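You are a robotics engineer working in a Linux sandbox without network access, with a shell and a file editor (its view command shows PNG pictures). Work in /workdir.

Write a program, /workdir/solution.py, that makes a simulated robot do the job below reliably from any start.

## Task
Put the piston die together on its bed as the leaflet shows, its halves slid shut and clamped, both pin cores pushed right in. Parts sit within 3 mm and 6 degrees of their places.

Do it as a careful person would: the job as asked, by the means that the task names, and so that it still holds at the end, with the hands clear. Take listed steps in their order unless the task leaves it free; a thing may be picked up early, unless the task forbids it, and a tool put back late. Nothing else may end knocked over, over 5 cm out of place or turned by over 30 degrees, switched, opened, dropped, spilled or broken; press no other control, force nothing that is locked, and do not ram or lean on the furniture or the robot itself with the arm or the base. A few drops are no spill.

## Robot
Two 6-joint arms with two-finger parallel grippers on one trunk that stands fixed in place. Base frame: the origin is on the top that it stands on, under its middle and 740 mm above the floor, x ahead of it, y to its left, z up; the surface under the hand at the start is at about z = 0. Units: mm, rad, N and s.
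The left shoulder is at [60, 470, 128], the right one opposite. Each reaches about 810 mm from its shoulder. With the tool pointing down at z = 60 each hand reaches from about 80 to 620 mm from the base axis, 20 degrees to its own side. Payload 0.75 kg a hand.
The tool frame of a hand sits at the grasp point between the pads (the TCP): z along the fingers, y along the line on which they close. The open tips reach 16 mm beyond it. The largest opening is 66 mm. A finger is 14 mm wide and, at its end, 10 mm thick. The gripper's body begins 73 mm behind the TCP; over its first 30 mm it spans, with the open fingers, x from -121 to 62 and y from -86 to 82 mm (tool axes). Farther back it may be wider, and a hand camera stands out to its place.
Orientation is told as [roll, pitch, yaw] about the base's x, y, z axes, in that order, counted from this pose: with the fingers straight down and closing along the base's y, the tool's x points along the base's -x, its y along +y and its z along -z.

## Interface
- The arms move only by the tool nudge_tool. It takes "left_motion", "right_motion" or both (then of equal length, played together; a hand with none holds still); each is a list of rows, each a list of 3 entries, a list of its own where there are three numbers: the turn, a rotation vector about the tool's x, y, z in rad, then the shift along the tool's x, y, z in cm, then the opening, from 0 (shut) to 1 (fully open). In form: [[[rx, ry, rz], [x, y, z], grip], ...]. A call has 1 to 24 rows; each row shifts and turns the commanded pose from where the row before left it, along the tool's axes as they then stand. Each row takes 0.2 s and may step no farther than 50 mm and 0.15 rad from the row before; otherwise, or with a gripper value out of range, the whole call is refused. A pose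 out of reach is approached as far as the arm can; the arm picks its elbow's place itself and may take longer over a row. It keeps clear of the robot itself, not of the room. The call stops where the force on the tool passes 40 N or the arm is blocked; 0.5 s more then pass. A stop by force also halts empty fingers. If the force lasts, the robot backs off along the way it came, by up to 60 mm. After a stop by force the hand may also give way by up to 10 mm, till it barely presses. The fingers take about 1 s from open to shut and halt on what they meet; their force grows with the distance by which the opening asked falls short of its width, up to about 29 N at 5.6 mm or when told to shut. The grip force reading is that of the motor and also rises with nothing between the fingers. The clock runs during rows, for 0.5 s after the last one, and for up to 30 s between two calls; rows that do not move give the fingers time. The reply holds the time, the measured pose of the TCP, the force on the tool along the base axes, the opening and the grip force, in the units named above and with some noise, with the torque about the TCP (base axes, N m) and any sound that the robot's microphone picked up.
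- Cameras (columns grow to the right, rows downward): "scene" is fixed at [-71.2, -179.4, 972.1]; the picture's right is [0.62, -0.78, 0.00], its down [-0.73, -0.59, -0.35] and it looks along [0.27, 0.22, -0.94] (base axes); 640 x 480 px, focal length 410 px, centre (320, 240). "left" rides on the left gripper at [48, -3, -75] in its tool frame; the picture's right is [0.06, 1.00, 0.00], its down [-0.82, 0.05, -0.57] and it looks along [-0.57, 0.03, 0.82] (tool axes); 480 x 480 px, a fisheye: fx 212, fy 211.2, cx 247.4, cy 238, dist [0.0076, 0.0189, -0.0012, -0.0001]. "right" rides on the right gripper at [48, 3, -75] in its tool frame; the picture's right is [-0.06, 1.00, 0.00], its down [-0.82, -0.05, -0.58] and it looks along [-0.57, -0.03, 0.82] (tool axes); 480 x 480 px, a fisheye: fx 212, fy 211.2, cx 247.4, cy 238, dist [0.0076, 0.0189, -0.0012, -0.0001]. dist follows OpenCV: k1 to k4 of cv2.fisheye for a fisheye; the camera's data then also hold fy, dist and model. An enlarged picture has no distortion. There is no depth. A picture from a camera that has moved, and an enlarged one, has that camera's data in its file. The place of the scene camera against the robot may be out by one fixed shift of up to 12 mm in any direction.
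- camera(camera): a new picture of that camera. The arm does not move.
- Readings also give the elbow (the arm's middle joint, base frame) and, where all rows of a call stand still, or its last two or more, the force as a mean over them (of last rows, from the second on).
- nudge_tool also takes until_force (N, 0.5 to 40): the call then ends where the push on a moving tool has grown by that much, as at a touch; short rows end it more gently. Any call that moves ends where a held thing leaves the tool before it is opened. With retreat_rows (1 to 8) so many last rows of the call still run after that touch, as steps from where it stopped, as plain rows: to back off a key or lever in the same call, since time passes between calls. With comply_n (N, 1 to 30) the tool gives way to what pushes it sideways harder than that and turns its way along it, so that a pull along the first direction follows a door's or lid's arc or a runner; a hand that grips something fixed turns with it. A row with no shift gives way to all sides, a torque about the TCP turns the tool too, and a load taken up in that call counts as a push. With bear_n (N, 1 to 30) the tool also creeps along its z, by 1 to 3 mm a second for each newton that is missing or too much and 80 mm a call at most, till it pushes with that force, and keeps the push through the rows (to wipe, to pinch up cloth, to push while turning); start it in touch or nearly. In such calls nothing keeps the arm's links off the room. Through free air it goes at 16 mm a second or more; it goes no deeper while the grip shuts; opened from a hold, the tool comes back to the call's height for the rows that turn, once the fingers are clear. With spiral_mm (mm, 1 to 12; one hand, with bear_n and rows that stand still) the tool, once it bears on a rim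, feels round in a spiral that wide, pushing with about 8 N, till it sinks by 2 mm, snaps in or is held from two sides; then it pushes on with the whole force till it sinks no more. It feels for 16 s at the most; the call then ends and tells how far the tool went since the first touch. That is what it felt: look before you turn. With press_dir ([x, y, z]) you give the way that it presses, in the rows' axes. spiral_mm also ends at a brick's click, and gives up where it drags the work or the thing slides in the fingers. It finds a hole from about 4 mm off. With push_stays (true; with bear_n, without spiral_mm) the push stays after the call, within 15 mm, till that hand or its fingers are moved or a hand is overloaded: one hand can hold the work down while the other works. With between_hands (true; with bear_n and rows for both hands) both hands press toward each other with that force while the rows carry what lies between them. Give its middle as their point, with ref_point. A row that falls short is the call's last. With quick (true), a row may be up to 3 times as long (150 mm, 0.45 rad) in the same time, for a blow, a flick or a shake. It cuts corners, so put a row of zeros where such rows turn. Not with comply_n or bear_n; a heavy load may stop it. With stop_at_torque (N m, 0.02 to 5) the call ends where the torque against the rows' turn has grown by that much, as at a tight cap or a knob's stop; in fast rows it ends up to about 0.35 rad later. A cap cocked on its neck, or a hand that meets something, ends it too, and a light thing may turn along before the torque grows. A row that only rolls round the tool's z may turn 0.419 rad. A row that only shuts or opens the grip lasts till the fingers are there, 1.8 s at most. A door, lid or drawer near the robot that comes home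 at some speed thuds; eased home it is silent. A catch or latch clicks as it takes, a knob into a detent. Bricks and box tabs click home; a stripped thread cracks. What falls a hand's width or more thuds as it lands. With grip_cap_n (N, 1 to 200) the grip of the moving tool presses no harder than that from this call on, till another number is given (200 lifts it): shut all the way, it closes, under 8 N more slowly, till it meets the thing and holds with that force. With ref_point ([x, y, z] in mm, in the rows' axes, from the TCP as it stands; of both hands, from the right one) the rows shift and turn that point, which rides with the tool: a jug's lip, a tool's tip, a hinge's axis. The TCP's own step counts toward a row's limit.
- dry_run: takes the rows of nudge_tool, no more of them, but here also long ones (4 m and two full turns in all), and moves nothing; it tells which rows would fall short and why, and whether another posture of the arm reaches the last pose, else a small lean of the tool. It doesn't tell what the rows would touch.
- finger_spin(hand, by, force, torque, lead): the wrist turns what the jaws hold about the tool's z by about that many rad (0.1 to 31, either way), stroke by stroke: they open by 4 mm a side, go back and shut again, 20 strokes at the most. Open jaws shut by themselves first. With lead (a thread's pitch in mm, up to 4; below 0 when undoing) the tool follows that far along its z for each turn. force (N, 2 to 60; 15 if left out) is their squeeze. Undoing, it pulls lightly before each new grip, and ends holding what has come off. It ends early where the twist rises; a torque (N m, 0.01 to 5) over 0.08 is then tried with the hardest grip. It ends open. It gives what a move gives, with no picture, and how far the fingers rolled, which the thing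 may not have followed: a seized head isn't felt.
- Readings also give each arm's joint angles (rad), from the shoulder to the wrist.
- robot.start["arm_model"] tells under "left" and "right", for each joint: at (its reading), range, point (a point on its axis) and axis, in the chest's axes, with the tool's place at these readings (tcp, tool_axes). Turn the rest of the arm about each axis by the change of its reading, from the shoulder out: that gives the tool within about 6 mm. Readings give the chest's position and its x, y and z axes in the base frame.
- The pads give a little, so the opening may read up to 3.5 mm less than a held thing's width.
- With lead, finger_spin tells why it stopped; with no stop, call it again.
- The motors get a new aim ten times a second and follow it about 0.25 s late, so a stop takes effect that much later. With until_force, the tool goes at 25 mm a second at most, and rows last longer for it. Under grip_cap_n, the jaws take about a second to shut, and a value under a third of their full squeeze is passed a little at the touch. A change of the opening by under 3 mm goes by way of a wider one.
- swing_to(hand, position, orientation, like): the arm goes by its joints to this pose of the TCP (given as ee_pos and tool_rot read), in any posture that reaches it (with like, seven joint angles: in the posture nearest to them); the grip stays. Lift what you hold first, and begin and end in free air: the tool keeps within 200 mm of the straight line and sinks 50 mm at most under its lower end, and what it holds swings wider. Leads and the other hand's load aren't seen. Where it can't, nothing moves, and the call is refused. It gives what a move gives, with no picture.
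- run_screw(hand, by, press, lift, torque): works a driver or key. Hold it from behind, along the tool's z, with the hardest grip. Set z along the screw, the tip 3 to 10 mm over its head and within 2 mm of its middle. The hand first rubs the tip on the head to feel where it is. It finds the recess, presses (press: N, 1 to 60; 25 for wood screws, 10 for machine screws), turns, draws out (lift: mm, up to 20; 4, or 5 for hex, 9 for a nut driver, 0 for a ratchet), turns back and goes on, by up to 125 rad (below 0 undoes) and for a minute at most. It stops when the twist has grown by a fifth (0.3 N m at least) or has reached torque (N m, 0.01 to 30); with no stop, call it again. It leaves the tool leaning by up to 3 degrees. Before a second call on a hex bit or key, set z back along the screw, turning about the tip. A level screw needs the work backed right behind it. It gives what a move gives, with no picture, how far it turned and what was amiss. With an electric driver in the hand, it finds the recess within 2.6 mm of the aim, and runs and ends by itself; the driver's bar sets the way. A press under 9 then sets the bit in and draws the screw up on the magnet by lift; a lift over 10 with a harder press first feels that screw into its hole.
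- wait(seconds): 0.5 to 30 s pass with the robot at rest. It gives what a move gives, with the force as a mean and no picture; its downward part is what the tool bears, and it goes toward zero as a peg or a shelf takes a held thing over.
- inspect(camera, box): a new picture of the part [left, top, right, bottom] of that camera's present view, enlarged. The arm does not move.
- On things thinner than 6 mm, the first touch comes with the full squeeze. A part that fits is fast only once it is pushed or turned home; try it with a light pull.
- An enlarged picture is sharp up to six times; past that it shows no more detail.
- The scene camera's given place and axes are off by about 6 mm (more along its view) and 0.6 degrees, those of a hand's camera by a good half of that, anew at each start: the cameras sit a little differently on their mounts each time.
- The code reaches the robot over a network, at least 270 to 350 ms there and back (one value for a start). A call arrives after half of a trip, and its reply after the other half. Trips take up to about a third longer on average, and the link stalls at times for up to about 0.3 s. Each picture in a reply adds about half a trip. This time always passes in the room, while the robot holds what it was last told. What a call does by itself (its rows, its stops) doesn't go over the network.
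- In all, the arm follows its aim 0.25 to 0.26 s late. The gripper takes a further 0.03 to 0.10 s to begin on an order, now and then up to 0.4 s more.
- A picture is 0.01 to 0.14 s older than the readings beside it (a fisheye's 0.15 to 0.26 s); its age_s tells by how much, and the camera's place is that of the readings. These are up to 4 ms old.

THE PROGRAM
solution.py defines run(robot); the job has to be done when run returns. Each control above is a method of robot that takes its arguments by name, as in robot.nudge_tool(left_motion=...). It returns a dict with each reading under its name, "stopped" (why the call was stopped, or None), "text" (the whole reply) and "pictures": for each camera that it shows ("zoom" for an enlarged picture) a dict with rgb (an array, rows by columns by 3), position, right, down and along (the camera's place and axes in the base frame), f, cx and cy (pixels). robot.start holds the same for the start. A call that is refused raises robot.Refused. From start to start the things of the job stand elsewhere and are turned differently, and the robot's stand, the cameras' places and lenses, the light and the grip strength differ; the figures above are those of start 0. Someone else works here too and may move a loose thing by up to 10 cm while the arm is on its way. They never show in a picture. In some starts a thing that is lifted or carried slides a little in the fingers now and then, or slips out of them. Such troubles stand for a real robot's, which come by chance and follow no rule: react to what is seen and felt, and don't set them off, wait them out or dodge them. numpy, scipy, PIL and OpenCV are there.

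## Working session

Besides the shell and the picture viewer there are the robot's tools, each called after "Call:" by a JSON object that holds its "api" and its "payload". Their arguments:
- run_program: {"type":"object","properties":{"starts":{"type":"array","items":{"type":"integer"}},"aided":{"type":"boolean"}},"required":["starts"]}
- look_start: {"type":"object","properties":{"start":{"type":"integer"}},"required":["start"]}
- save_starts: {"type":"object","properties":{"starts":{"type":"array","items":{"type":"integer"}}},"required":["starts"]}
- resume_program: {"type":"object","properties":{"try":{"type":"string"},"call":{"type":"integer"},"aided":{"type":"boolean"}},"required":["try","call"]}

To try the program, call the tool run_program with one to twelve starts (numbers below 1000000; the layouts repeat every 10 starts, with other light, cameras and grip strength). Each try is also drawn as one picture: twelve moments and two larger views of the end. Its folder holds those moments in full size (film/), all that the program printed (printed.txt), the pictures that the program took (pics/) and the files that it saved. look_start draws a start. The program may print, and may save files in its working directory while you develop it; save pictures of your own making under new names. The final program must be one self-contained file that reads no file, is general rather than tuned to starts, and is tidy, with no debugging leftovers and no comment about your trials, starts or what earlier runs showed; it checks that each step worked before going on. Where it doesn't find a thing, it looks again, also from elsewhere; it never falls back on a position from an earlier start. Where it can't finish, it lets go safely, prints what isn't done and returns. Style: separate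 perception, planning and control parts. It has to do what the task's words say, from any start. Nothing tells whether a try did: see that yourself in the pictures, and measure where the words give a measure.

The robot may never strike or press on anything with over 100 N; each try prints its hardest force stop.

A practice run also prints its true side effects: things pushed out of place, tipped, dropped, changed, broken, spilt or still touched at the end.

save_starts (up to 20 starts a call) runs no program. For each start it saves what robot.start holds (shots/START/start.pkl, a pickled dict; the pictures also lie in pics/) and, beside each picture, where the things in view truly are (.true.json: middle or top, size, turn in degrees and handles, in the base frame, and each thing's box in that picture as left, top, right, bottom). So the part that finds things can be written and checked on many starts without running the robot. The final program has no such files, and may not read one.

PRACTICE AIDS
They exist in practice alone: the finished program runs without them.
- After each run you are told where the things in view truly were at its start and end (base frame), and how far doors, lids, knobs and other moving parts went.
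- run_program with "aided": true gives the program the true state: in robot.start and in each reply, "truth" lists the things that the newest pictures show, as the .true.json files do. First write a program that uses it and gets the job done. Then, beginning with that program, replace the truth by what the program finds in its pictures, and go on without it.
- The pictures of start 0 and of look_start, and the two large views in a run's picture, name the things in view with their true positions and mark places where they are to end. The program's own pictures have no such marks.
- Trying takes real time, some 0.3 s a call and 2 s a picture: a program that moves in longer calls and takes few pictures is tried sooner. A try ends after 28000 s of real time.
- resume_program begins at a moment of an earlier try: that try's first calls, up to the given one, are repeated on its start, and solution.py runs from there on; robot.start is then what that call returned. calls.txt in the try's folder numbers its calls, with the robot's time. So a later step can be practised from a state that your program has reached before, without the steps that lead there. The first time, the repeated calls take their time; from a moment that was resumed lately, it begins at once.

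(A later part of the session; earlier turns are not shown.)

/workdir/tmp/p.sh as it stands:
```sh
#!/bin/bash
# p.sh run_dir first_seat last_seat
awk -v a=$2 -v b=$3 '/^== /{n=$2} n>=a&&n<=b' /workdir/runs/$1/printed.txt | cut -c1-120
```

```bash
cd /workdir; tmp/p.sh 030_start48 3 3 | grep -v judge | head -100;  tmp/p.sh 030_start48 7 7 | grep -v judge; tmp/p.sh 030_start48 12 12 | grep -v judge | head -60
```

```text
== 3 left half at call 86 t=223 wall=210 cpu=51
  [87] grasp left 3.58 [ 0.93 -0.36  0.  ] [1.   0.03 0.  ]
  [93] at grasp [-0.95  0.63 -1.22]
  [94] at grasp [-0.72  0.06  1.51]
  [95] at grasp [ 0.99 -0.67  1.97]
  [97] held False  [ 0. -0.  0.] [0. 0. 0.] 11.9
  [100] held False  [ 0. -0.  0.] [0. 0. 0.] 11.9
  [102] held False  [ 0. -0.  0.] [0. 0. 0.] 11.9
  [102] line 5.53 [ 0.18  0.49 -0.  ] 0.42
  [103] feed 3.89 [ 1.95  1.63 -0.  ] [ 2.1 -3.4  4.9]
  [104] feed 3.85 [2.71 0.01 0.  ] [-0.6  2.1 11.9]
  [105] held False  [ 0. -0.  0.] [0. 0. 0.] 11.9
  [105] fed 3.83 [ 2.78 -0.27  0.  ]
  [107] held False  [ 0. -0.  0.] [0. 0. 0.] 11.9
  [109] held False  [ 0. -0.  0.] [0. 0. 0.] 11.9
  [109] line 3.12 [-0.33  2.15 -0.  ] 0.97
  [111] held False  [ 0. -0.  0.] [0. 0. 0.] 11.9
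  [111] line 1.37 [ 0.64 -1.38  0.  ] 0.41
  [113] held False  [ 0. -0.  0.] [0. 0. 0.] 11.9
  [113] line 1.85 [-1.11  0.41 -0.  ] 1.00
  [115] held False  [ 0. -0.  0.] [0. 0. 0.] 11.9
  [115] line 1.93 [ 0.18 -2.47  0.  ] 0.40
  [117] held False  [ 0. -0.  0.] [0. 0. 0.] 11.9
  [117] line 1.61 [ 0.79 -1.48  0.  ] 0.65
  [119] held False  [ 0. -0.  0.] [0. 0. 0.] 11.9
  [119] line 1.41 [ 0.21 -0.78  0.  ] 0.83
  [120] feed 6.37 [ 0.79 -0.73  0.  ] [-1.1  2.3 -6. ]
  [121] feed 4.97 [-0.17 -1.1   0.  ] [-0.8  3.5 -6.1]
  [122] feed 4.18 [ 0.76 -3.04  0.  ] [ 2.7 -7.   2.3]
  [123] feed 4.15 [ 1.05 -3.22  0.  ] [ 1.3 -4.8  7.2]
  [124] feed 4.17 [ 1.06 -3.32  0.  ] [-1.5  8.1  4.6]
  [125] held False  [ 0. -0.  0.] [0. 0. 0.] 11.9
  [125] fed 3.91 [ 1.08 -3.28  0.  ]
  [127] held False  [ 0. -0.  0.] [0. 0. 0.] 11.9
  [129] held False  [ 0. -0.  0.] [0. 0. 0.] 11.9
  [129] line 4.15 [-0.6   1.61 -0.  ] 1.67
  [131] held False  [ 0. -0.  0.] [0. 0. 0.] 11.9
  [131] line 4.34 [ 1.6  -2.76  0.  ] 0.67
  [133] held False  [ 0. -0.  0.] [0. 0. 0.] 11.9
  [133] line 3.86 [ 1.28 -0.85  0.  ] 1.16
  [135] held False  [ 0. -0.  0.] [0. 0. 0.] 11.9
  [135] line 3.32 [ 0.99 -0.57  0.  ] 1.20
  [137] held False  [ 0. -0.  0.] [0. 0. 0.] 11.9
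  [137] line 2.76 [ 0.74 -0.38  0.  ] 1.27
  [138] feed 3.73 [-1.13  2.01 -0.  ] [ 3.3 -8.3 -5.7]
  [139] feed 3.86 [-0.42  1.03 -0.  ] [ 1.6 -3.7  3.2]
  [140] feed 4.11 [ 0.17 -0.15  0.  ] [-2.7  8.6  5. ]
  [141] feed 3.99 [ 1.09 -2.55  0.  ] [-2.1  8.8  6.4]
  [142] held False  [ 0. -0.  0.] [0. 0. 0.] 11.9
  [142] fed 3.84 [ 0.99 -2.66  0.  ]
  [144] held False  [ 0. -0.  0.] [0. 0. 0.] 11.9
  [146] held False  [ 0. -0.  0.] [0. 0. 0.] 11.9
  [146] line 3.20 [-0.39  2.1  -0.  ] 1.65
  [148] held False  [ 0. -0.  0.] [0. 0. 0.] 11.9
  [148] line 3.51 [ 0.43  0.95 -0.  ] 1.47
  [149] feed 4.07 [-1.37  0.74 -0.  ] [ 2.5 -7.6 -5. ]
  [150] feed 4.14 [-0.99 -0.33 -0.  ] [ 0.8 -3.4  2.7]
  [151] feed 4.18 [-0.71 -0.81  0.  ] [-2.   8.4  5.1]
  [152] feed 4.16 [ 0.53 -3.56  0.  ] [-2.3  8.2  7.4]
  [153] held False  [ 0. -0.  0.] [0. 0. 0.] 11.9
  [153] fed 3.91 [ 0.43 -3.66  0.  ]
  [155] held False  [ 0. -0.  0.] [0. 0. 0.] 11.9
  [157] held False  [ 0. -0.  0.] [0. 0. 0.] 11.9
  [157] line 4.36 [-0.13  0.28 -0.  ] 1.46
  [158] feed 3.67 [2.45 0.07 0.  ] [ 2.4 -8.8 -4.7]
  [159] feed 3.70 [ 2.93 -0.61  0.  ] [ 1.5 -3.6  2.8]
  [160] feed 3.89 [ 3.14 -0.97  0.  ] [-0.3 -1.9  6.5]
  [161] feed 3.77 [ 3.29 -1.64  0.  ] [-2.2  9.4  7.6]
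  [162] held False  [ 0. -0.  0.] [0. 0. 0.] 11.9
  [162] fed 3.79 [ 3.33 -1.62  0.  ]
  [164] held False  [ 0. -0.  0.] [0. 0. 0.] 11.9
  [166] held False  [ 0. -0.  0.] [0. 0. 0.] 11.9
  [166] line 2.82 [ 0.53 -0.28  0.  ] 1.40
  [167] feed 3.90 [-0.2  -1.33  0.  ] [ 3.3 -8.2 -4.6]
  [168] feed 4.03 [ 0.29 -1.86  0.  ] [ 2.1 -5.1  2.1]
  [169] feed 4.07 [ 0.63 -2.61  0.  ] [-1.8  8.6  4.9]
  [170] feed 3.89 [ 1.28 -4.36  0.  ] [-2.  10.3  9. ]
  [171] held False  [ 0. -0.  0.] [0. 0. 0.] 11.9
  [171] fed 3.78 [ 1.22 -4.25  0.  ]
  [173] held False  [ 0. -0.  0.] [0. 0. 0.] 11.9
  [175] held False  [ 0. -0.  0.] [0. 0. 0.] 11.9
  [175] line -1.17 [-0.88  3.12 -0.  ] 1.04
  [177] held False  [ 0. -0.  0.] [0. 0. 0.] 11.9
  [177] line 3.00 [ 0.32  1.25 -0.  ] 0.08
  [179] held False  [ 0. -0.  0.] [0. 0. 0.] 11.9
  [179] line 3.82 [-0.16  0.25 -0.  ] 0.56
  [180] feed 4.83 [-1.04  2.68 -0.  ] [ 1.  -8.  -6.9]
  [181] feed 4.31 [1.02 0.12 0.  ] [-2.6  8.3  0. ]
  [182] feed 4.14 [ 1.65 -2.08  0.  ] [-2.6  6.2  0.8]
  [183] feed 4.14 [ 1.4  -1.56  0.  ] [-1.7  4.6  5.7]
  [184] held False  [ 0. -0.  0.] [0. 0. 0.] 11.9
  [184] fed 3.80 [ 1.21 -1.57  0.  ]
  [186] held False  [ 0. -0.  0.] [0. 0. 0.] 11.9
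left half: the left half doesn't go in
  [189] held False  [ 0. -0.  0.] [0. 0. 0.] 11.9
  [191] held False  [ 0. -0.  0.] [0. 0. 0.] 11.9
  [191] line 6.59 [-0.16  0.32  0.  ] 0.44
  [192] feed 2.53 [-0.01 -0.44  0.  ] [ 0.   0.8 -1.9]
  [193] feed -0.31 [-0.19 -0.58  0.  ] [-0.8  1.5 -0.3]
  [194] feed -0.33 [-0.21 -0.59  0.  ] [-3.1  3.6  8.1]
== 7 left pin core at call 284 t=646 wall=607 cpu=137
  [285] grasp left 8.67 [-0.03  1.   -0.  ] [-0.03  1.    0.  ]
  [290] at grasp [-1.61  0.6  -0.72]
  [291] at grasp [-1.35  0.28  0.18]
  [293] held True  [-0.24  0.22 -0.06] [-0.02  1.59  0.14] 20.8
  [299] line 4.58 [0.07 0.   0.86] 0.13
  [301] line 4.13 [0.18 0.01 0.54] 0.22
  [302] feed 24.95 [-0.22 -0.01 -1.19] [-1.   8.8  2.2]
  [303] feed 24.84 [ 0.04  0.   -1.13] [-2.   9.3  1.3]
  [304] feed 24.37 [ 0.51  0.02 -0.83] [-2.2 10.9  3.2]
  [305] feed 23.87 [ 0.31  0.01 -0.37] [-3.4 15.1  4.5]
  [306] fed 23.48 [ 0.4   0.01 -0.08]
  [310] line 8.79 [0.59 0.02 1.27] 1.11
  [312] line 4.80 [-0.   -0.   -0.99] 0.32
  [314] line 3.31 [ 0.87  0.03 -0.56] 0.20
  [316] line 2.21 [0.54 0.02 0.71] 0.06
  [318] line 1.91 [0.94 0.03 0.43] 0.04
  [320] line 0.49 [-0.15 -0.01 -0.46] 0.10
  [321] feed 23.49 [ 0.58  0.02 -0.07] [-2.5  9.4  0.4]
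  [322] feed 16.47 [ 0.21  0.01 -1.1 ] [-0.7  5.5 -0.8]
  [323] feed 9.44 [ 0.33  0.01 -0.89] [-1.5  7.7 -1.4]
  [324] feed 5.09 [ 0.53  0.02 -1.09] [-2.5 10.8  1.2]
  [325] feed 1.04 [ 0.3   0.01 -1.03] [-3.8 13.3  2.3]
  [327] done [-2.29  0.13  1.28] 0.35
== 12 foam filter at call 429 t=944 wall=872 cpu=181
  [430] grasp right 8.41 [ 0.87  0.49 -0.  ] [-0.96 -0.29  0.  ]
  [435] at grasp [-0.36 -0.38 -1.42]
  [437] look failed
  [437] held True  [-0.11  0.17 -0.04] [ 0.02 -2.08 -0.25] 23.0
  [442] held True  [-0.04 -0.08 -0.31] [-0.1   1.54 -0.02] 23.0
  [444] held True  [ 0.29 -0.02 -0.28] [ 0.   -1.21  0.02] 23.0
  [444] line 6.91 [ 1.06 -0.44  0.  ] 1.03
  [446] line 2.96 [ 0.99 -0.51  0.  ] 0.46
  [448] line 1.98 [ 0.05 -0.55  0.  ] 0.18
  [449] feed 8.08 [-0.97 -1.12  0.  ] [-1.7 -4.9  7.6]
  [450] feed 6.87 [-1.98 -0.22  0.  ] [-1.9 -5.4  9.5]
  [451] feed 1.85 [-2.73 -0.56  0.  ] [-2.  -2.3 10.9]
  [452] feed 1.24 [-3.05  0.27  0.  ] [-2.3 -5.1 10.2]
  [453] held True slip [ 1.86 -0.27 -3.69] [ 1.52 -7.54  0.08] 23.1
  [453] fed 5.46 [-2.48 -1.4   0.  ]
  [455] held True slip [-1.18  0.16 -0.76] [ -0.38 -11.    -0.44] 23.1
  [457] line 7.35 [ 2.18 -0.64  0.  ] 1.03
  [459] line 5.45 [0.05 0.42 0.  ] 0.12
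  [460] feed 10.25 [0.22 0.66 0.  ] [-3.  -8.4  7.6]
  [461] feed 10.04 [-0.02  0.68  0.  ] [-2.2 -6.7  7.2]
  [462] feed 9.33 [-0.33  0.37  0.  ] [-1.9 -7.3  8.4]
  [463] feed 6.36 [-0.91 -0.38  0.  ] [ 0.  -3.  17.3]
  [464] feed 6.41 [-0.79 -0.21  0.  ] [ 1.4 -2.9 21.6]
  [465] held True  [ 0.65 -0.12 -0.53] [-0.05 -1.12 -0.05] 23.4
  [465] fed 7.40 [-1.16 -0.48  0.  ]
  [469] line 6.59 [0.42 2.13 0.  ] 0.53
  [471] line 5.32 [-0.17  0.81  0.  ] 0.63
  [473] line 4.16 [ 0.23 -0.02  0.  ] 1.04
  [474] feed 7.83 [-1.67 -0.71  0.  ] [1.3 4.7 2.3]
  [475] feed 7.91 [-1.36 -0.35  0.  ] [-0.1 -1.4 14.6]
  [476] fed 8.01 [-1.22 -0.29  0.  ]
  [480] line 7.68 [-0.73  0.69  0.  ] 0.43
  [482] line 5.73 [-0.58  0.9   0.  ] 0.73
  [484] line 3.81 [0.33 0.13 0.  ] 0.94
  [485] feed 9.37 [-0.93  0.14  0.  ] [1.7 0.4 6.3]
  [486] feed 8.01 [-1.35 -0.1   0.  ] [1.7 2.8 6.6]
  [487] feed 7.99 [-1.39 -0.02  0.  ] [2.9 3.1 8.8]
  [488] feed 8.09 [-1.32  0.17  0.  ] [ -3.6 -10.9  17.9]
  [489] fed 8.63 [-1.8  -0.42  0.  ]
  [493] line 6.07 [-0.84  0.38 -0.  ] 1.16
  [495] line 5.91 [0.19 0.82 0.  ] 0.96
  [497] line 1.78 [ 0.58 -0.56  0.  ] 1.84
  [499] line 1.30 [-0.47 -0.22  0.  ] 0.09
  [500] feed 10.69 [0.11 0.05 0.  ] [2.2 3.7 5. ]
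  [501] feed 8.75 [-1.11 -0.51  0.  ] [0.2 1.1 8.6]
  [502] feed 8.58 [-1.3  -0.56  0.  ] [-4.1 -8.4  6.7]
  [503] feed 8.38 [-1.41 -0.71  0.  ] [-3.6 -9.6  9.1]
  [504] feed 8.32 [-1.53 -0.16  0.  ] [-4.1 -8.8 11.1]
  [505] fed 8.53 [-1.95 -1.18  0.  ]
  [507] held True  [-1.08  0.17  0.63] [0.27 1.79 0.02] 23.3
  [509] held True slip [ 1.76 -0.13 -1.07] [-0.32  2.1   0.34] 23.3
  [509] line 5.74 [-1.63 -1.71  0.  ] 2.05
  [511] line 3.71 [0.11 0.3  0.  ] 0.85
  [512] feed 9.80 [-0.56 -0.47  0.  ] [1.4 4.7 2.6]
  [513] feed 9.52 [-0.87 -0.5   0.  ] [1.1 5.6 3. ]
  [514] feed 9.49 [-1.04 -0.62  0.  ] [-3.6 -8.9  5.3]
  [515] feed 8.31 [-1.44 -0.75  0.  ] [-3.3 -9.4  9.2]
  [516] fed 9.03 [-1.87 -0.97  0.  ]
  [520] line 9.95 [1.   1.13 0.  ] 0.83
```

```bash
cd /workdir && ls && wc -l src/*.py dev/*.py
```

```text
build.sh
dev
pics
runs
shots
solution.py
src
start0
tmp
   239 src/10_geometry.py
   179 src/20_models.py
   122 src/25_kin.py
   297 src/30_vision.py
   228 src/35_find.py
   194 src/40_eye.py
   241 src/45_plan.py
   169 src/50_control.py
   287 src/60_skills.py
   178 src/70_job.py
    71 dev/ba.py
    54 dev/base.py
     2 dev/env.py
    15 dev/exp1.py
    12 dev/exp2.py
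    27 dev/exp3.py
    28 dev/exp4.py
    56 dev/fake.py
    23 dev/log.py
    99 dev/models0.py
     1 dev/opts.py
    21 dev/plans.py
    52 dev/reperceive.py
    17 dev/replay.py
    26 dev/resurvey.py
    22 dev/show.py
    21 dev/smoke.py
    33 dev/survey1.py
    17 dev/survey2.py
   110 dev/tools.py
    57 dev/trace.py
    20 dev/truth.py
  2918 total
```

```bash
cd /workdir && cat src/60_skills.py
```

```text
# =============================================================================================
# Control: picking parts up and fitting them
# =============================================================================================

class Trouble(Exception):
    """A step went wrong in a way that calls for a new start of it."""


class Seat:
    """Where a part belongs. It goes in along `way`, and meets its mouth `entry` mm before the end.
    The fingers let go `short` mm before the end; a half is then slid from `slide` mm away."""

    def __init__(self, label, name, frame, pose, entry, play=0.8, way=(0, 0, -1), short=0.0, slide=(0, 0, 0)):
        self.label, self.name, self.frame, self.local = label, name, frame, pose
        self.entry, self.play, self.short = entry, play, short
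        self.local_way, self.local_slide = np.array(way, float), np.array(slide, float)
        self.level = way[2] == 0
        self.mouths = [entry] + [15.0] * (entry > 30)
        mesh = KINDS[name].mesh
        self.tip = np.r_[mesh.centre[:2] * (KINDS[name].repeats == 1), mesh.low[2]]

    def spun(self, degrees):
        """The same seat, for the part turned about its z."""
        seat = copy.copy(self)
        seat.local = self.local @ placed(yaw=degrees)
        return seat

    @property
    def pose(self):
        return self.frame() @ self.local

    @property
    def way(self):
        return self.frame().R @ self.local_way

    @property
    def slide(self):
        return self.frame().R @ self.local_slide

    @property
    def way_out(self):
        return unit(self.slide) if self.slide.any() else -self.way

    def before(self, distance):
        """The part's pose so far before the end of its way in."""
        return self.pose.shifted(self.slide - distance * self.way)

    def miss(self, pose):
        """How far a part at this pose is from home, and by how many degrees it is turned."""
        kind, relative = KINDS[self.name], self.pose.inverse @ pose
        spun = wrap(relative.yaw, 360 / kind.repeats) if kind.repeats else 0.0
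        return np.linalg.norm(relative.t), math.hypot(relative.tilt, spun)


class Hand:
    """An arm with its camera, and what they can do together."""

    def __init__(self, robot, bench, side):
        self.bench, self.arm = bench, Arm(robot, side)
        self.eye, self.calibration = Eye(robot, bench, self.arm), self.arm.calibration
        self.sign, self.parked = 1 if side == "left" else -1, False
        self.grasp, self.origin, self.leaving = None, None, []

    def obstacles(self, *but):
        return Obstacles(self.bench, self.calibration.base, *but)

    def routes(self, start, end):
        arm = self.arm
        load = arm.hold(arm.held.kind.mesh.points) if arm.held else np.zeros((1, 3))
        hanging = max(FINGERTIPS[2], -(load @ start.R[2]).min())
        return routes(self.calibration, self.obstacles(), start, end, hanging)

    def route(self, start, end):
        return next(self.routes(start, end))

    def follow(self, poses, **options):
        """Moves through the poses; tells whether nothing stopped the arm."""
        arm, self.parked = self.arm, False
        through = arm.follow(poses, **options)
        if arm.held and ("left the tool" in (arm.stopped or "") or arm.gap < self.grasp.width / 2):
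            thing, arm.held = arm.held, None
            thing.lose(arm.pose(arm.hold(thing.kind.mesh.centre)))
            thing.fallen = True
            raise Trouble(f"the {thing.name} slipped out of the fingers")
        return through

    def go(self, pose, step, **options):
        return self.follow(line(self.arm.pose, pose, step), **options)

    def travel(self, pose, opening=None):
        """Goes to a pose clear of everything; by another way, if the arm can't take the first."""
        arm, leaving, self.leaving = self.arm, self.leaving, []
        poses = leaving + self.route(leaving[-1] if leaving else arm.pose, pose)
        for _ in range(3):
            if self.follow(poses + [pose], opening=opening):
                return
            poses = next(filter(arm.can_follow, self.routes(arm.pose, pose)), None)
            if poses is None:
                break
        raise Trouble("the arm was stopped on its way")

    def over(self, x, y, z, yaw):
        """A pose of the tool pointing down, given for the left hand and mirrored for the right."""
        return self.calibration.base @ Pose([x, self.sign * y, z], about_z(self.sign * yaw) @ POINTING_DOWN)

    def park(self):
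        if not self.parked:
            self.travel(self.over(260, 400, 220, 0), FULL_GAP)
        self.parked = True

    def note(self, *words):
        pass

    # Picking up

    def approach(self, thing, grasp):
        """Brings the open fingers round a thing, looking at it again on the way."""
        def above(rise):
            return (thing.pose @ grasp.pose).shifted(UP * rise)

        def expect_it():
            if thing.doubted or not thing.sighted:
                thing.doubted = True
                raise Trouble(f"the {thing.name} isn't where it was")

        tips = above(0)(FINGERTIPS)[2]
        top = thing.pose(thing.kind.mesh.points)[:, 2].max() - tips
        self.travel(above(max(top + 32, 62 - tips)), grasp.opening)
        thing.sighted = False
        self.eye.look()
        expect_it()
        through = self.go(above(top + 5), 8, fine=(PAD, UP))
        self.eye.look(above(0)(PAD))
        expect_it()
        for step in (4, 2, 2):
            through = through and self.go(above(0), step, fine=(PAD, UP))
            miss = np.linalg.norm(above(0)(PAD) - self.arm.pose(PAD))
            self.note("at grasp", above(0).inverse(self.arm.pose(PAD)) - PAD)
            if miss < 1.6:
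                break
        if not through or miss > 3:
            thing.doubted = True
            raise Trouble(f"something keeps the fingers from the {thing.name}")

    def pick(self, thing, grasp):
        arm, self.grasp = self.arm, grasp
        self.approach(thing, grasp)
        arm.shut(GENTLY.get(thing.name, 200))
        if not grasp.width - 4.5 < arm.gap < grasp.width + 2.5:
            thing.doubted = True
            self.let_go()
            raise Trouble(f"the fingers missed the {thing.name}")
        lying, thing.pose = thing.pose, None
        self.origin = Seat("its old place", thing.name, Pose, lying, 15 if lying.t[2] > 2 else 3)
        arm.held, arm.gripped = thing, arm.pose.inverse @ lying
        arm.gripped = arm.hold = arm.gripped.shifted([0, -arm.gripped(grasp.pose(PAD))[1], 0])
        self.eye.see_gripped(self.look_at_hand())
        arm.relax()
        self.leaving = [arm.pose.shifted(thing.way_out * out) for out in (2, 5, 10, 16, 24, 34)]

    def let_go(self, pushing=False):
        """Opens the fingers and lifts them clear; if so told, they keep half of their push till then."""
        arm, self.leaving = self.arm, []
        arm.relax(0.5 if pushing else 1.0)
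        arm.open(self.grasp.release)
        if pushing:
            arm.relax()
        thing, arm.held = arm.held, None
        self.follow([arm.pose.shifted(UP * rise) for rise in (3, 8, 15, 23, 32)])
        return thing

    # Putting in

    def look_at_hand(self):
        arm = self.arm
        foot = arm.hold([0, 0, arm.held.kind.mesh.low[2]])
        return self.eye.look(arm.pose((foot + FINGERTIPS) / 2)) or self.eye.last

    def watch(self):
        """The held part's pose on the bench, from a new picture."""
        self.eye.see_held(self.look_at_hand())
        return self.arm.pose @ self.arm.hold

    def offset(self, seat):
        """How far the held part's tip still has to go, and how far it lies beside its way."""
        miss = seat.before(0)(seat.tip) - self.arm.pose(self.arm.hold(seat.tip))
        return miss @ seat.way, seat.way * (miss @ seat.way) - miss

    def advance(self, seat, distance, aside=(0, 0, 0), step=3.0, touching=False):
        hold = self.arm.hold
        return self.go(seat.before(distance).shifted(aside) @ hold.inverse, step, touching=touching,
                       fine=(hold(seat.tip), seat.way))

    def line_up(self, seat, aside):
        """Brings the held part to just before the seat's mouth."""
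        for gap in (6.5, 4.5, 3.0, 2.0, 1.5, 1.0):
            if not self.advance(seat, seat.entry + gap, aside, 5):
                raise Trouble(f"the {seat.name} met something on its way")
            turned_by = seat.miss(self.watch())[1]
            left, beside = self.offset(seat)
            self.note("line", left - seat.entry, beside - aside, turned_by)
            if left < seat.entry + 9 and np.linalg.norm(beside - aside) < seat.play and turned_by < 1.8:
                break

    def feed(self, seat, aside):
        """Feeds the part in, by strides short enough to press only lightly on what stops it.
        Tells whether it has got to the end."""
        left, stalls, end = self.offset(seat)[0], 0, seat.short - 4
        while stalls < 3:
            mouth = max((mouth for mouth in seat.mouths if mouth < left + 2), default=None)
            aim = max(end if mouth is None else min(mouth, left) - 4, left - 10) - 2 * stalls
            through = self.advance(seat, aim, aside, touching=True)
            before, (left, beside) = left, self.offset(seat)
            self.note("feed", left, beside, self.arm.force)
            if left < seat.short + 1.2 and (seat.short or aim <= end + 1):
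                break
            stalls = stalls + 1 if before - left < 1.2 else 0
            if not through or stalls and -self.arm.force @ seat.way > 10 + 5 * seat.level:
                break
        if left > seat.short + 1.2:
            self.watch()
            self.note("fed", *self.offset(seat))
        return self.offset(seat)[0] < seat.short + 2.5

    def slide_home(self, seat):
        self.arm.relax()
        for beyond in (3, 6, 10):
            self.go(seat.pose.shifted(-beyond * seat.way_out) @ self.arm.hold.inverse, 4, touching=True)
            gap = (self.watch().t - seat.pose.t) @ seat.way_out
            self.note("slid", gap, self.arm.force)
            if gap < 0.9:
                return
        raise Trouble(f"the {seat.name} doesn't slide shut")

    def insert(self, seat):
        """Carries the held part to a seat, puts it in and lets go of it."""
        hover = seat.before(seat.entry + 18).shifted(UP * 14 * (1 + seat.way[2]))
        self.travel(hover @ self.arm.hold.inverse)
        self.eye.look()
        self.watch()
        across = unit(np.cross(seat.way, seat.frame().R[:, 0]))
        for angle in (None, None, None, 90, 270, 0, 180):
            aside = np.zeros(3) if angle is None else 1.2 * turn(seat.way * math.radians(angle)) @ across
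            self.line_up(seat, aside)
            if self.feed(seat, aside):
                if seat.slide.any():
                    self.slide_home(seat)
                return self.let_go(seat.level)
            self.advance(seat, seat.entry + 12, step=4, touching=True)
            self.watch()
        raise Trouble(f"the {seat.name} doesn't go in")

    def press(self, seat, proud):
        """Pushes a part that stands so far out of its seat home with the fingertips."""
        arm, way, R = self.arm, seat.way, self.arm.pose.R
        corner = FINGERTIPS
        if seat.level:
            R = turn(np.cross(R[:, 2], unit(0.5 * way - UP))) @ R
            corner = np.array([1 + 8 * np.sign(way @ R[:, 0]), 0, 17])
        top = seat.pose(np.r_[seat.tip[:2], KINDS[seat.name].mesh.high[2]])

        def at(back, rise=0.0):
            return Pose(top - back * way + rise * UP - R @ corner, R)

        ready, above = at(proud + 6), at(proud + 6, 18)
        arm.open(RIMS.get(seat.name, 5))
        self.follow(line(arm.pose, above, 12) + line(above, ready, 6), fine=(corner, way))
        self.eye.look(top)
        for beyond in (2, 5) if seat.level else (3, 7):
            self.go(at(-beyond), 3, touching=True, fine=(corner, way))
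            self.note("pressed", (top - arm.pose(corner)), arm.force)
            if (top - arm.pose(corner)) @ way < 1.0:
                break
        self.follow([at(0), at(4), at(6, 4), at(6, 12)], touching=True)
        self.follow([at(6, 22)], opening=max(arm.opening, 30))

    def put_back(self):
        """Gets rid of what the hand holds, where it was taken from."""
        thing = self.arm.held
        try:
            self.insert(self.origin)
            thing.put(self.origin.pose, SEATED, STANDING)
        except Trouble:
            if self.arm.held:
                thing.lose(self.arm.pose.t)
                thing.fallen = True
                self.let_go()
```

```bash
cd /workdir && cat src/70_job.py src/50_control.py
```

```text
# =============================================================================================
# The job
# =============================================================================================

# Where a hand goes to look over its side of the table: x, y, z, turn, and the fingers' opening.
OUTLOOKS = [(215, 150, 215, -20, 66), (320, 270, 200, -20, 35), (110, 190, 190, -80, 15)]
# Points of the table's left side to look down on when something is missing.
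NOOKS = [(60, 80), (40, 280), (200, 330), (350, 300), (340, 90), (200, 180)]
RACKS = {"left": ["core rack", "pin rack"], "right": ["dowel rack", "pin rack"]}
LOOSE = ["left half", "right half", "crown die", "clamp", "clamp", "pouring cup", "foam filter",
         "feeder sleeve", "ring insert"]
ATTEMPTS = 6


class Job:
    def __init__(self, robot):
        self.bench = Bench()
        self.hands = [Hand(robot, self.bench, side) for side in ("right", "left")]
        self.make_seats()

    def make_seats(self):
        bed, die = self.bed_frame, self.die_frame
        self.seats = [
            Seat("right side core", "side core", bed, placed(0, 0, DISC_TOP, 180), 15, 1.0),
            Seat("left side core", "side core", bed, placed(0, 0, DISC_TOP), 15, 1.0),
            Seat("wedge core", "wedge core", bed, placed(0, 0, DISC_TOP), 46, 1.0),
            Seat("left half", "left half", bed, placed(0, 0, BED_TOP), 8, 1.1, slide=(0, 32, 0)),
            Seat("right half", "right half", bed, placed(0, 0, BED_TOP), 8, 1.1, slide=(0, -32, 0)),
            Seat("far clamp", "clamp", die, placed(51, 0, 28), 18, 1.4),
            Seat("near clamp", "clamp", die, placed(-77, 0, 28), 18, 1.4),
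            Seat("left pin core", "pin core", die, Pose([0, 44, 20.3], LYING), 26, way=(0, -1, 0)),
            Seat("right pin core", "pin core", die, Pose([0, -44, 20.3], LYING.T), 26, way=(0, 1, 0)),
            Seat("ring insert", "ring insert", die, placed(0, 0, 38), 10, short=6),
            Seat("left dowel", "dowel", die, placed(29, 26, 38), 10),
            Seat("right dowel", "dowel", die, placed(29, -26, 38), 10),
            Seat("foam filter", "foam filter", die, placed(-50, 0, 38), 10),
            Seat("crown die", "crown die", die, placed(0, 0, 48), 18),
            Seat("pouring cup", "pouring cup", die, placed(-50, 0, 48), 7),
            Seat("feeder sleeve", "feeder sleeve", self.crown_frame, placed(0, 0, 10), 14),
        ]

    def named(self, name):
        return [thing for thing in self.bench.things if thing.name == name]

    def bed_frame(self):
        return self.bench.bed.pose

    def die_frame(self):
        left, right = self.named("left half")[0].pose, self.named("right half")[0].pose
        middle = left.toward(right, 0.5)
        return placed(*middle.t[:2], BED_TOP, middle.yaw)

    def crown_frame(self):
        return self.named("crown die")[0].pose

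    def use(self, hand):
        for other in self.hands:
            if other is not hand:
                other.park()
        return hand

    def nearest_hands(self, y):
        return sorted(self.hands, key=lambda hand: -hand.sign * y)

    def survey(self):
        bench, views = self.bench, []
        for hand in self.hands:
            self.use(hand)
            racks, own = [bench.add(name) for name in RACKS[hand.arm.hand]], []
            for *place, opening in OUTLOOKS:
                hand.travel(hand.over(*place), opening)
                view = hand.eye.look()
                hand.eye.measure_fingers(hand.eye.last.picture)
                own += [view] if view else []
                for rack in racks:
                    if rack.pose is None:
                        bench.find(rack, own)
            views += own
        bench.leaflet = find_leaflet(views, bench.scenery())
        for name in LOOSE:
            bench.find(bench.add(name), views)

    def views_on(self, point, count):
        """Goes to places that overlook a point, and yields the view from each."""
        hand = self.use(self.nearest_hands(point[1] - self.bench.bed.pose.t[1] / 2)[0])
        reachable = (pose for pose in vantages(hand.calibration, hand.obstacles(), point, hand.sign)
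                     if hand.arm.can_follow(hand.route(hand.arm.pose, pose)))
        for pose in itertools.islice(reachable, count):
            hand.travel(pose, FULL_GAP)
            yield hand.eye.look() or hand.eye.last

    def seek(self, thing):
        """Looks for a thing round its last place, and then all over the table."""
        if thing.pose is not None:
            thing.lose(thing.centre)
        points = [np.array([x, side * y, 0.0]) for side in (1, -1) for x, y in NOOKS]
        views = []
        if thing.lost_at is not None:
            points.sort(key=lambda point: np.linalg.norm(point - thing.lost_at))
            views = self.views_on(thing.lost_at, 2)
        for view in itertools.chain(views, *(self.views_on(point, 1) for point in points)):
            if self.bench.find(thing, [view]):
                return
        raise Trouble(f"the {thing.name} isn't to be seen")

    def choose(self, seat):
        """The part for a seat, the hand to move it and the grasp."""
        things = [thing for thing in self.named(seat.name) if not thing.fitted]
        thing = min(things, key=lambda thing: np.linalg.norm(thing.centre - seat.before(100).t))
        thing.pose = levelled(thing)
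        places = [seat.before(seat.short), seat.pose.shifted(-seat.short * seat.way), seat.before(seat.entry + 12)]
        for hand in self.nearest_hands(thing.centre[1] - seat.pose.t[1] / 2):
            planner = GraspPlanner(hand.calibration, hand.obstacles(thing), thing, places)
            for grasp in itertools.islice(planner.grasps(), 10):
                start, end = thing.pose @ grasp.pose, places[0] @ placed(yaw=grasp.spin) @ grasp.pose
                if self.use(hand).arm.can_follow(hand.route(hand.arm.pose, start) + hand.route(start, end)):
                    thing.tried.append(start)
                    return thing, hand, grasp
        raise Trouble(f"no grasp reaches the {seat.name}")

    def fit(self, seat):
        while self.bench.missing():
            self.seek(self.bench.missing()[0])
        thing, hand, grasp = self.choose(seat)
        seat = seat.spun(grasp.spin)
        hand.note("grasp", hand.arm.hand, grasp.cost, (thing.pose @ grasp.pose).R[:, 0], (seat.pose @ grasp.pose).R[:, 0])
        hand.pick(thing, grasp)
        hand.insert(seat)
        self.confirm(hand, thing, seat)

    @staticmethod
    def confirm(hand, thing, seat):
        """Checks that a part sits in its seat once it is let go of, and presses it in if it stands out."""
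        proud = seat.short
        for _ in range(3):
            if proud:
                hand.press(seat, proud + 1)
            pose = hand.eye.measure(thing, [seat.pose.shifted(seat.way_out * out) for out in (0, 4, 8, 13)])
            if pose is None:
                thing.lose(seat.pose.t)
                thing.fallen = True
                raise Trouble(f"the {thing.name} isn't in its place")
            thing.put(pose, SEATED, SEATED)
            thing.way_out = -seat.way
            (distance, turned_by), pressed = seat.miss(pose), bool(proud)
            proud = (seat.pose.t - pose.t) @ seat.way
            hand.note("done", (seat.pose.inverse @ pose).t, turned_by)
            if distance < 3 and turned_by < 5 and proud < (1.8 if seat.level and not pressed else 2.6):
                thing.fitted = True
                return
            if proud < 0.6 * distance:
                break
        raise Trouble(f"the {thing.name} isn't right home")

    def complete(self, seat):
        for _ in range(ATTEMPTS):
            try:
                self.fit(seat)
                return True
            except Trouble as trouble:
                print(f"{seat.label}: {trouble}")
                self.empty_hands()
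        return False

    def empty_hands(self):
        for hand in self.hands:
            if hand.arm.held:
                hand.put_back()


def run(robot):
    job = Job(robot)
    job.survey()
    for seat in job.seats:
        if not job.complete(seat):
            break
    for hand in job.hands:
        hand.park()
# =============================================================================================
# Control: moving a soft arm with sticky joints to where it should be
# =============================================================================================

class Friction:
    """How far each joint trails its command: the middle and the half-width of its dead band.
    The shoulder sags and sticks the more the farther the arm is stretched out."""

    STRETCHED = np.array([[0, -0.024, 0, 0, 0, 0], [0, 0.011, 0, 0, 0, 0]])
    LOADED = np.array([0.1, 1.0, 1.0, 0.3, 0.5, 0.2])

    def __init__(self):
        self.middle = np.array([0.0, -15.0, -7.0, 0.0, 0.0, 0.0]) / 1000
        self.width = np.array([2.3, 11.5, 8.5, 2.5, 4.0, 4.0]) / 1000
        self.covariance = np.array([np.diag([0.008 * loaded, 0.25 * width]) ** 2
                                    for loaded, width in zip(self.LOADED, self.width)])

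    def lead(self, way, reach):
        middle, width = self.STRETCHED * (reach / 400 - 1)
        return self.middle + middle + way * (self.width + width)

    def learn(self, miss, way, driven, travel):
        self.covariance[:, 0, 0] += self.LOADED ** 2 * (0.001 ** 2 + (0.004 * travel) ** 2)
        self.covariance[:, 1, 1] += (0.02 * self.width) ** 2
        slopes = np.c_[np.ones(6), way]
        spread = np.einsum("jab,jb->ja", self.covariance, slopes)
        gain = spread / ((spread * slopes).sum(1) + 0.002 ** 2)[:, None] * driven[:, None]
        self.middle = self.middle + gain[:, 0] * miss
        self.width = np.clip(self.width + gain[:, 1] * miss, 0.0005, 0.04)
        self.covariance -= gain[:, :, None] * spread[:, None, :]

    def doubt(self):
        """Allows for a change of the load."""
        self.covariance[:, 0, 0] += (0.01 * self.LOADED) ** 2


def row(step, opening):
    return [turn_vector(step.R).tolist(), (step.t / 10).tolist(), float(np.clip(opening / FULL_GAP, 0, 1))]


class Arm:
    """One arm and its gripper. All poses are true poses of the tool, as far as they are known."""

    SETTLING_ROWS = 3

    def __init__(self, robot, hand):
        self.robot, self.hand = robot, hand
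        self.calibration = Calibration(robot.start, hand)
        self.linkage = self.calibration.linkage
        self.friction = Friction()
        self._note(robot.start)
        self.aim = self.commanded = self.angles
        self.way, self.queued = np.zeros(6), []
        self.take_over(robot.start)
        self.opening = FULL_GAP
        self.held = self.hold = self.gripped = None

    @property
    def pose(self):
        return self.calibration.tool(self.angles)

    def _note(self, reply):
        angles = np.array(reply[self.hand + "_joint angles"], float)[self.linkage.moving]
        self.angles = self.linkage.inverse(read_tool(reply, self.hand), angles)
        self.gap = reply[self.hand + "_finger_gap"]
        self.stopped, self.force = reply["stopped"], np.array(reply[self.hand + "_contact_force"])

    def take_over(self, reply):
        """Makes the pose that was read the commanded one, from which all rows count."""
        self._note(self.robot.swing_to(
            hand=self.hand, position=list(reply[self.hand + "_ee_pos"]),
            orientation=list(reply[self.hand + "_tool_rot"]), like=list(reply[self.hand + "_joint angles"])))

    def _rows(self, steps):
        rows, last = [], self.linkage.forward(self.commanded)[0]
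        for aim, opening in steps:
            pose = self.linkage.forward(aim)[0]
            change = pose.minus(last)
            count = int(max(np.linalg.norm(change[:3]) / 49, np.linalg.norm(change[3:]) / 0.147)) + 1
            for left in range(count, 0, -1):
                following = last.toward(pose, 1 / left)
                step, last = last.inverse @ following, following
                rows.append(row(step, opening))
        return rows

    def _send(self, aims, **options):
        """Plays what is queued and then the joint aims; tells whether the arm got through."""
        steps, self.queued = self.queued + [(aim, self.opening) for aim in aims], []
        rows = self._rows(steps)
        for first in range(0, len(rows), 24):
            reply = self.robot.nudge_tool(**{self.hand + "_motion": rows[first:first + 24]}, **options)
            self._note(reply)
            if self.stopped or "out of reach" in reply["text"] or "would meet" in reply["text"]:
                self.aim = self.commanded = self.angles
                self.friction.doubt()
                return False
        self.aim = self.commanded = steps[-1][0]
        return True

    def _lead(self, angles):
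        wrist = self.linkage.forward(angles)[0]([0, 0, -200])
        return self.friction.lead(self.way, np.linalg.norm((wrist - self.linkage.points[0])[:2]))

    def _spare_reversals(self, step, angles, tip, way):
        """A joint step that puts the tip as well beside its way, but rather leans the tool a little
        or misses the depth than turn the shoulder or the elbow back through its dead band."""
        tool, jacobian = self.linkage.forward(angles)
        along = np.outer(way, way)
        weights = np.block([[(np.eye(3) - along) / 0.2 + along / 1.0, np.zeros((3, 3))],
                            [np.zeros((3, 3)), np.eye(3) / math.radians(0.4)]])
        effect, options = weights @ lever(tool.R @ tip) @ jacobian, []
        for moving in ([0, 1, 2, 3, 4, 5], [0, 2, 3, 4, 5], [0, 1, 3, 4, 5], [0, 3, 4, 5]):
            option = np.zeros(6)
            option[moving] = np.linalg.lstsq(effect[:, moving], effect @ step, rcond=None)[0]
            turned_back = (option * self.way < 0)[1:3].sum()
            options.append((((effect @ (option - step)) ** 2).sum() + 8 * turned_back, option))
        return min(options, key=lambda one: one[0])[1]

    def follow(self, poses, opening=None, touching=False, fine=None):
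        """Leads each joint through its dead band so that the tool passes through the poses.
        For a fine move, `fine` gives the tool's point that matters and the way it is going."""
        self.opening = self.opening if opening is None else opening
        before = self.angles
        self.calibration.travel(np.linalg.norm(poses[-1].minus(self.pose) * [1, 1, 1, 100, 100, 100]))
        aims, aim, reached, driven = [], self.aim, self.angles, np.zeros(6, bool)
        for pose in poses:
            step = self.calibration.angles_for(pose, reached) - reached
            if fine:
                step = self._spare_reversals(step, reached, *fine)
            moves = np.abs(step) > 0.0007
            self.way = np.where(moves, np.sign(step), self.way)
            reached, driven = reached + moves * step, driven | moves
            aim = np.where(moves, reached + self._lead(reached), aim)
            aims.append(aim)
        through = self._send(aims + [aim] * self.SETTLING_ROWS)
        if through and not touching:
            self.friction.learn(reached - self.angles, self.way, driven,
                                np.linalg.norm(self.angles - before))
        return through

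    def can_follow(self, poses):
        """Asks the robot whether the arm gets through the poses without meeting itself."""
        rows, last, angles = [], self.linkage.forward(self.commanded)[0], self.angles
        for number, pose in enumerate(poses):
            angles = self.calibration.angles_for(pose, angles)
            if (len(poses) - 1 - number) % math.ceil(len(poses) / 24) == 0:
                following = self.linkage.forward(angles)[0]
                step, last = last.inverse @ following, following
                rows.append(row(step, self.opening))
        try:
            return "fall short" not in self.robot.dry_run(**{self.hand + "_motion": rows})["text"]
        except self.robot.Refused:
            return False

    def relax(self, share=1.0):
        """Begins the next move by taking the strain out of the joints, where they stand."""
        self.way = np.zeros(6)
        self.aim = self.aim + share * (self.angles + self._lead(self.angles) - self.aim)
        self.queued.append((self.aim, self.opening))
        self.friction.doubt()

    def open(self, opening):
        """Begins the next move by opening the fingers."""
        self.opening = opening
        self.queued += [(self.aim, opening)] * 2

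    def shut(self, force):
        self.opening = 0.0
        self._send([self.aim] * 2, grip_cap_n=force)
```

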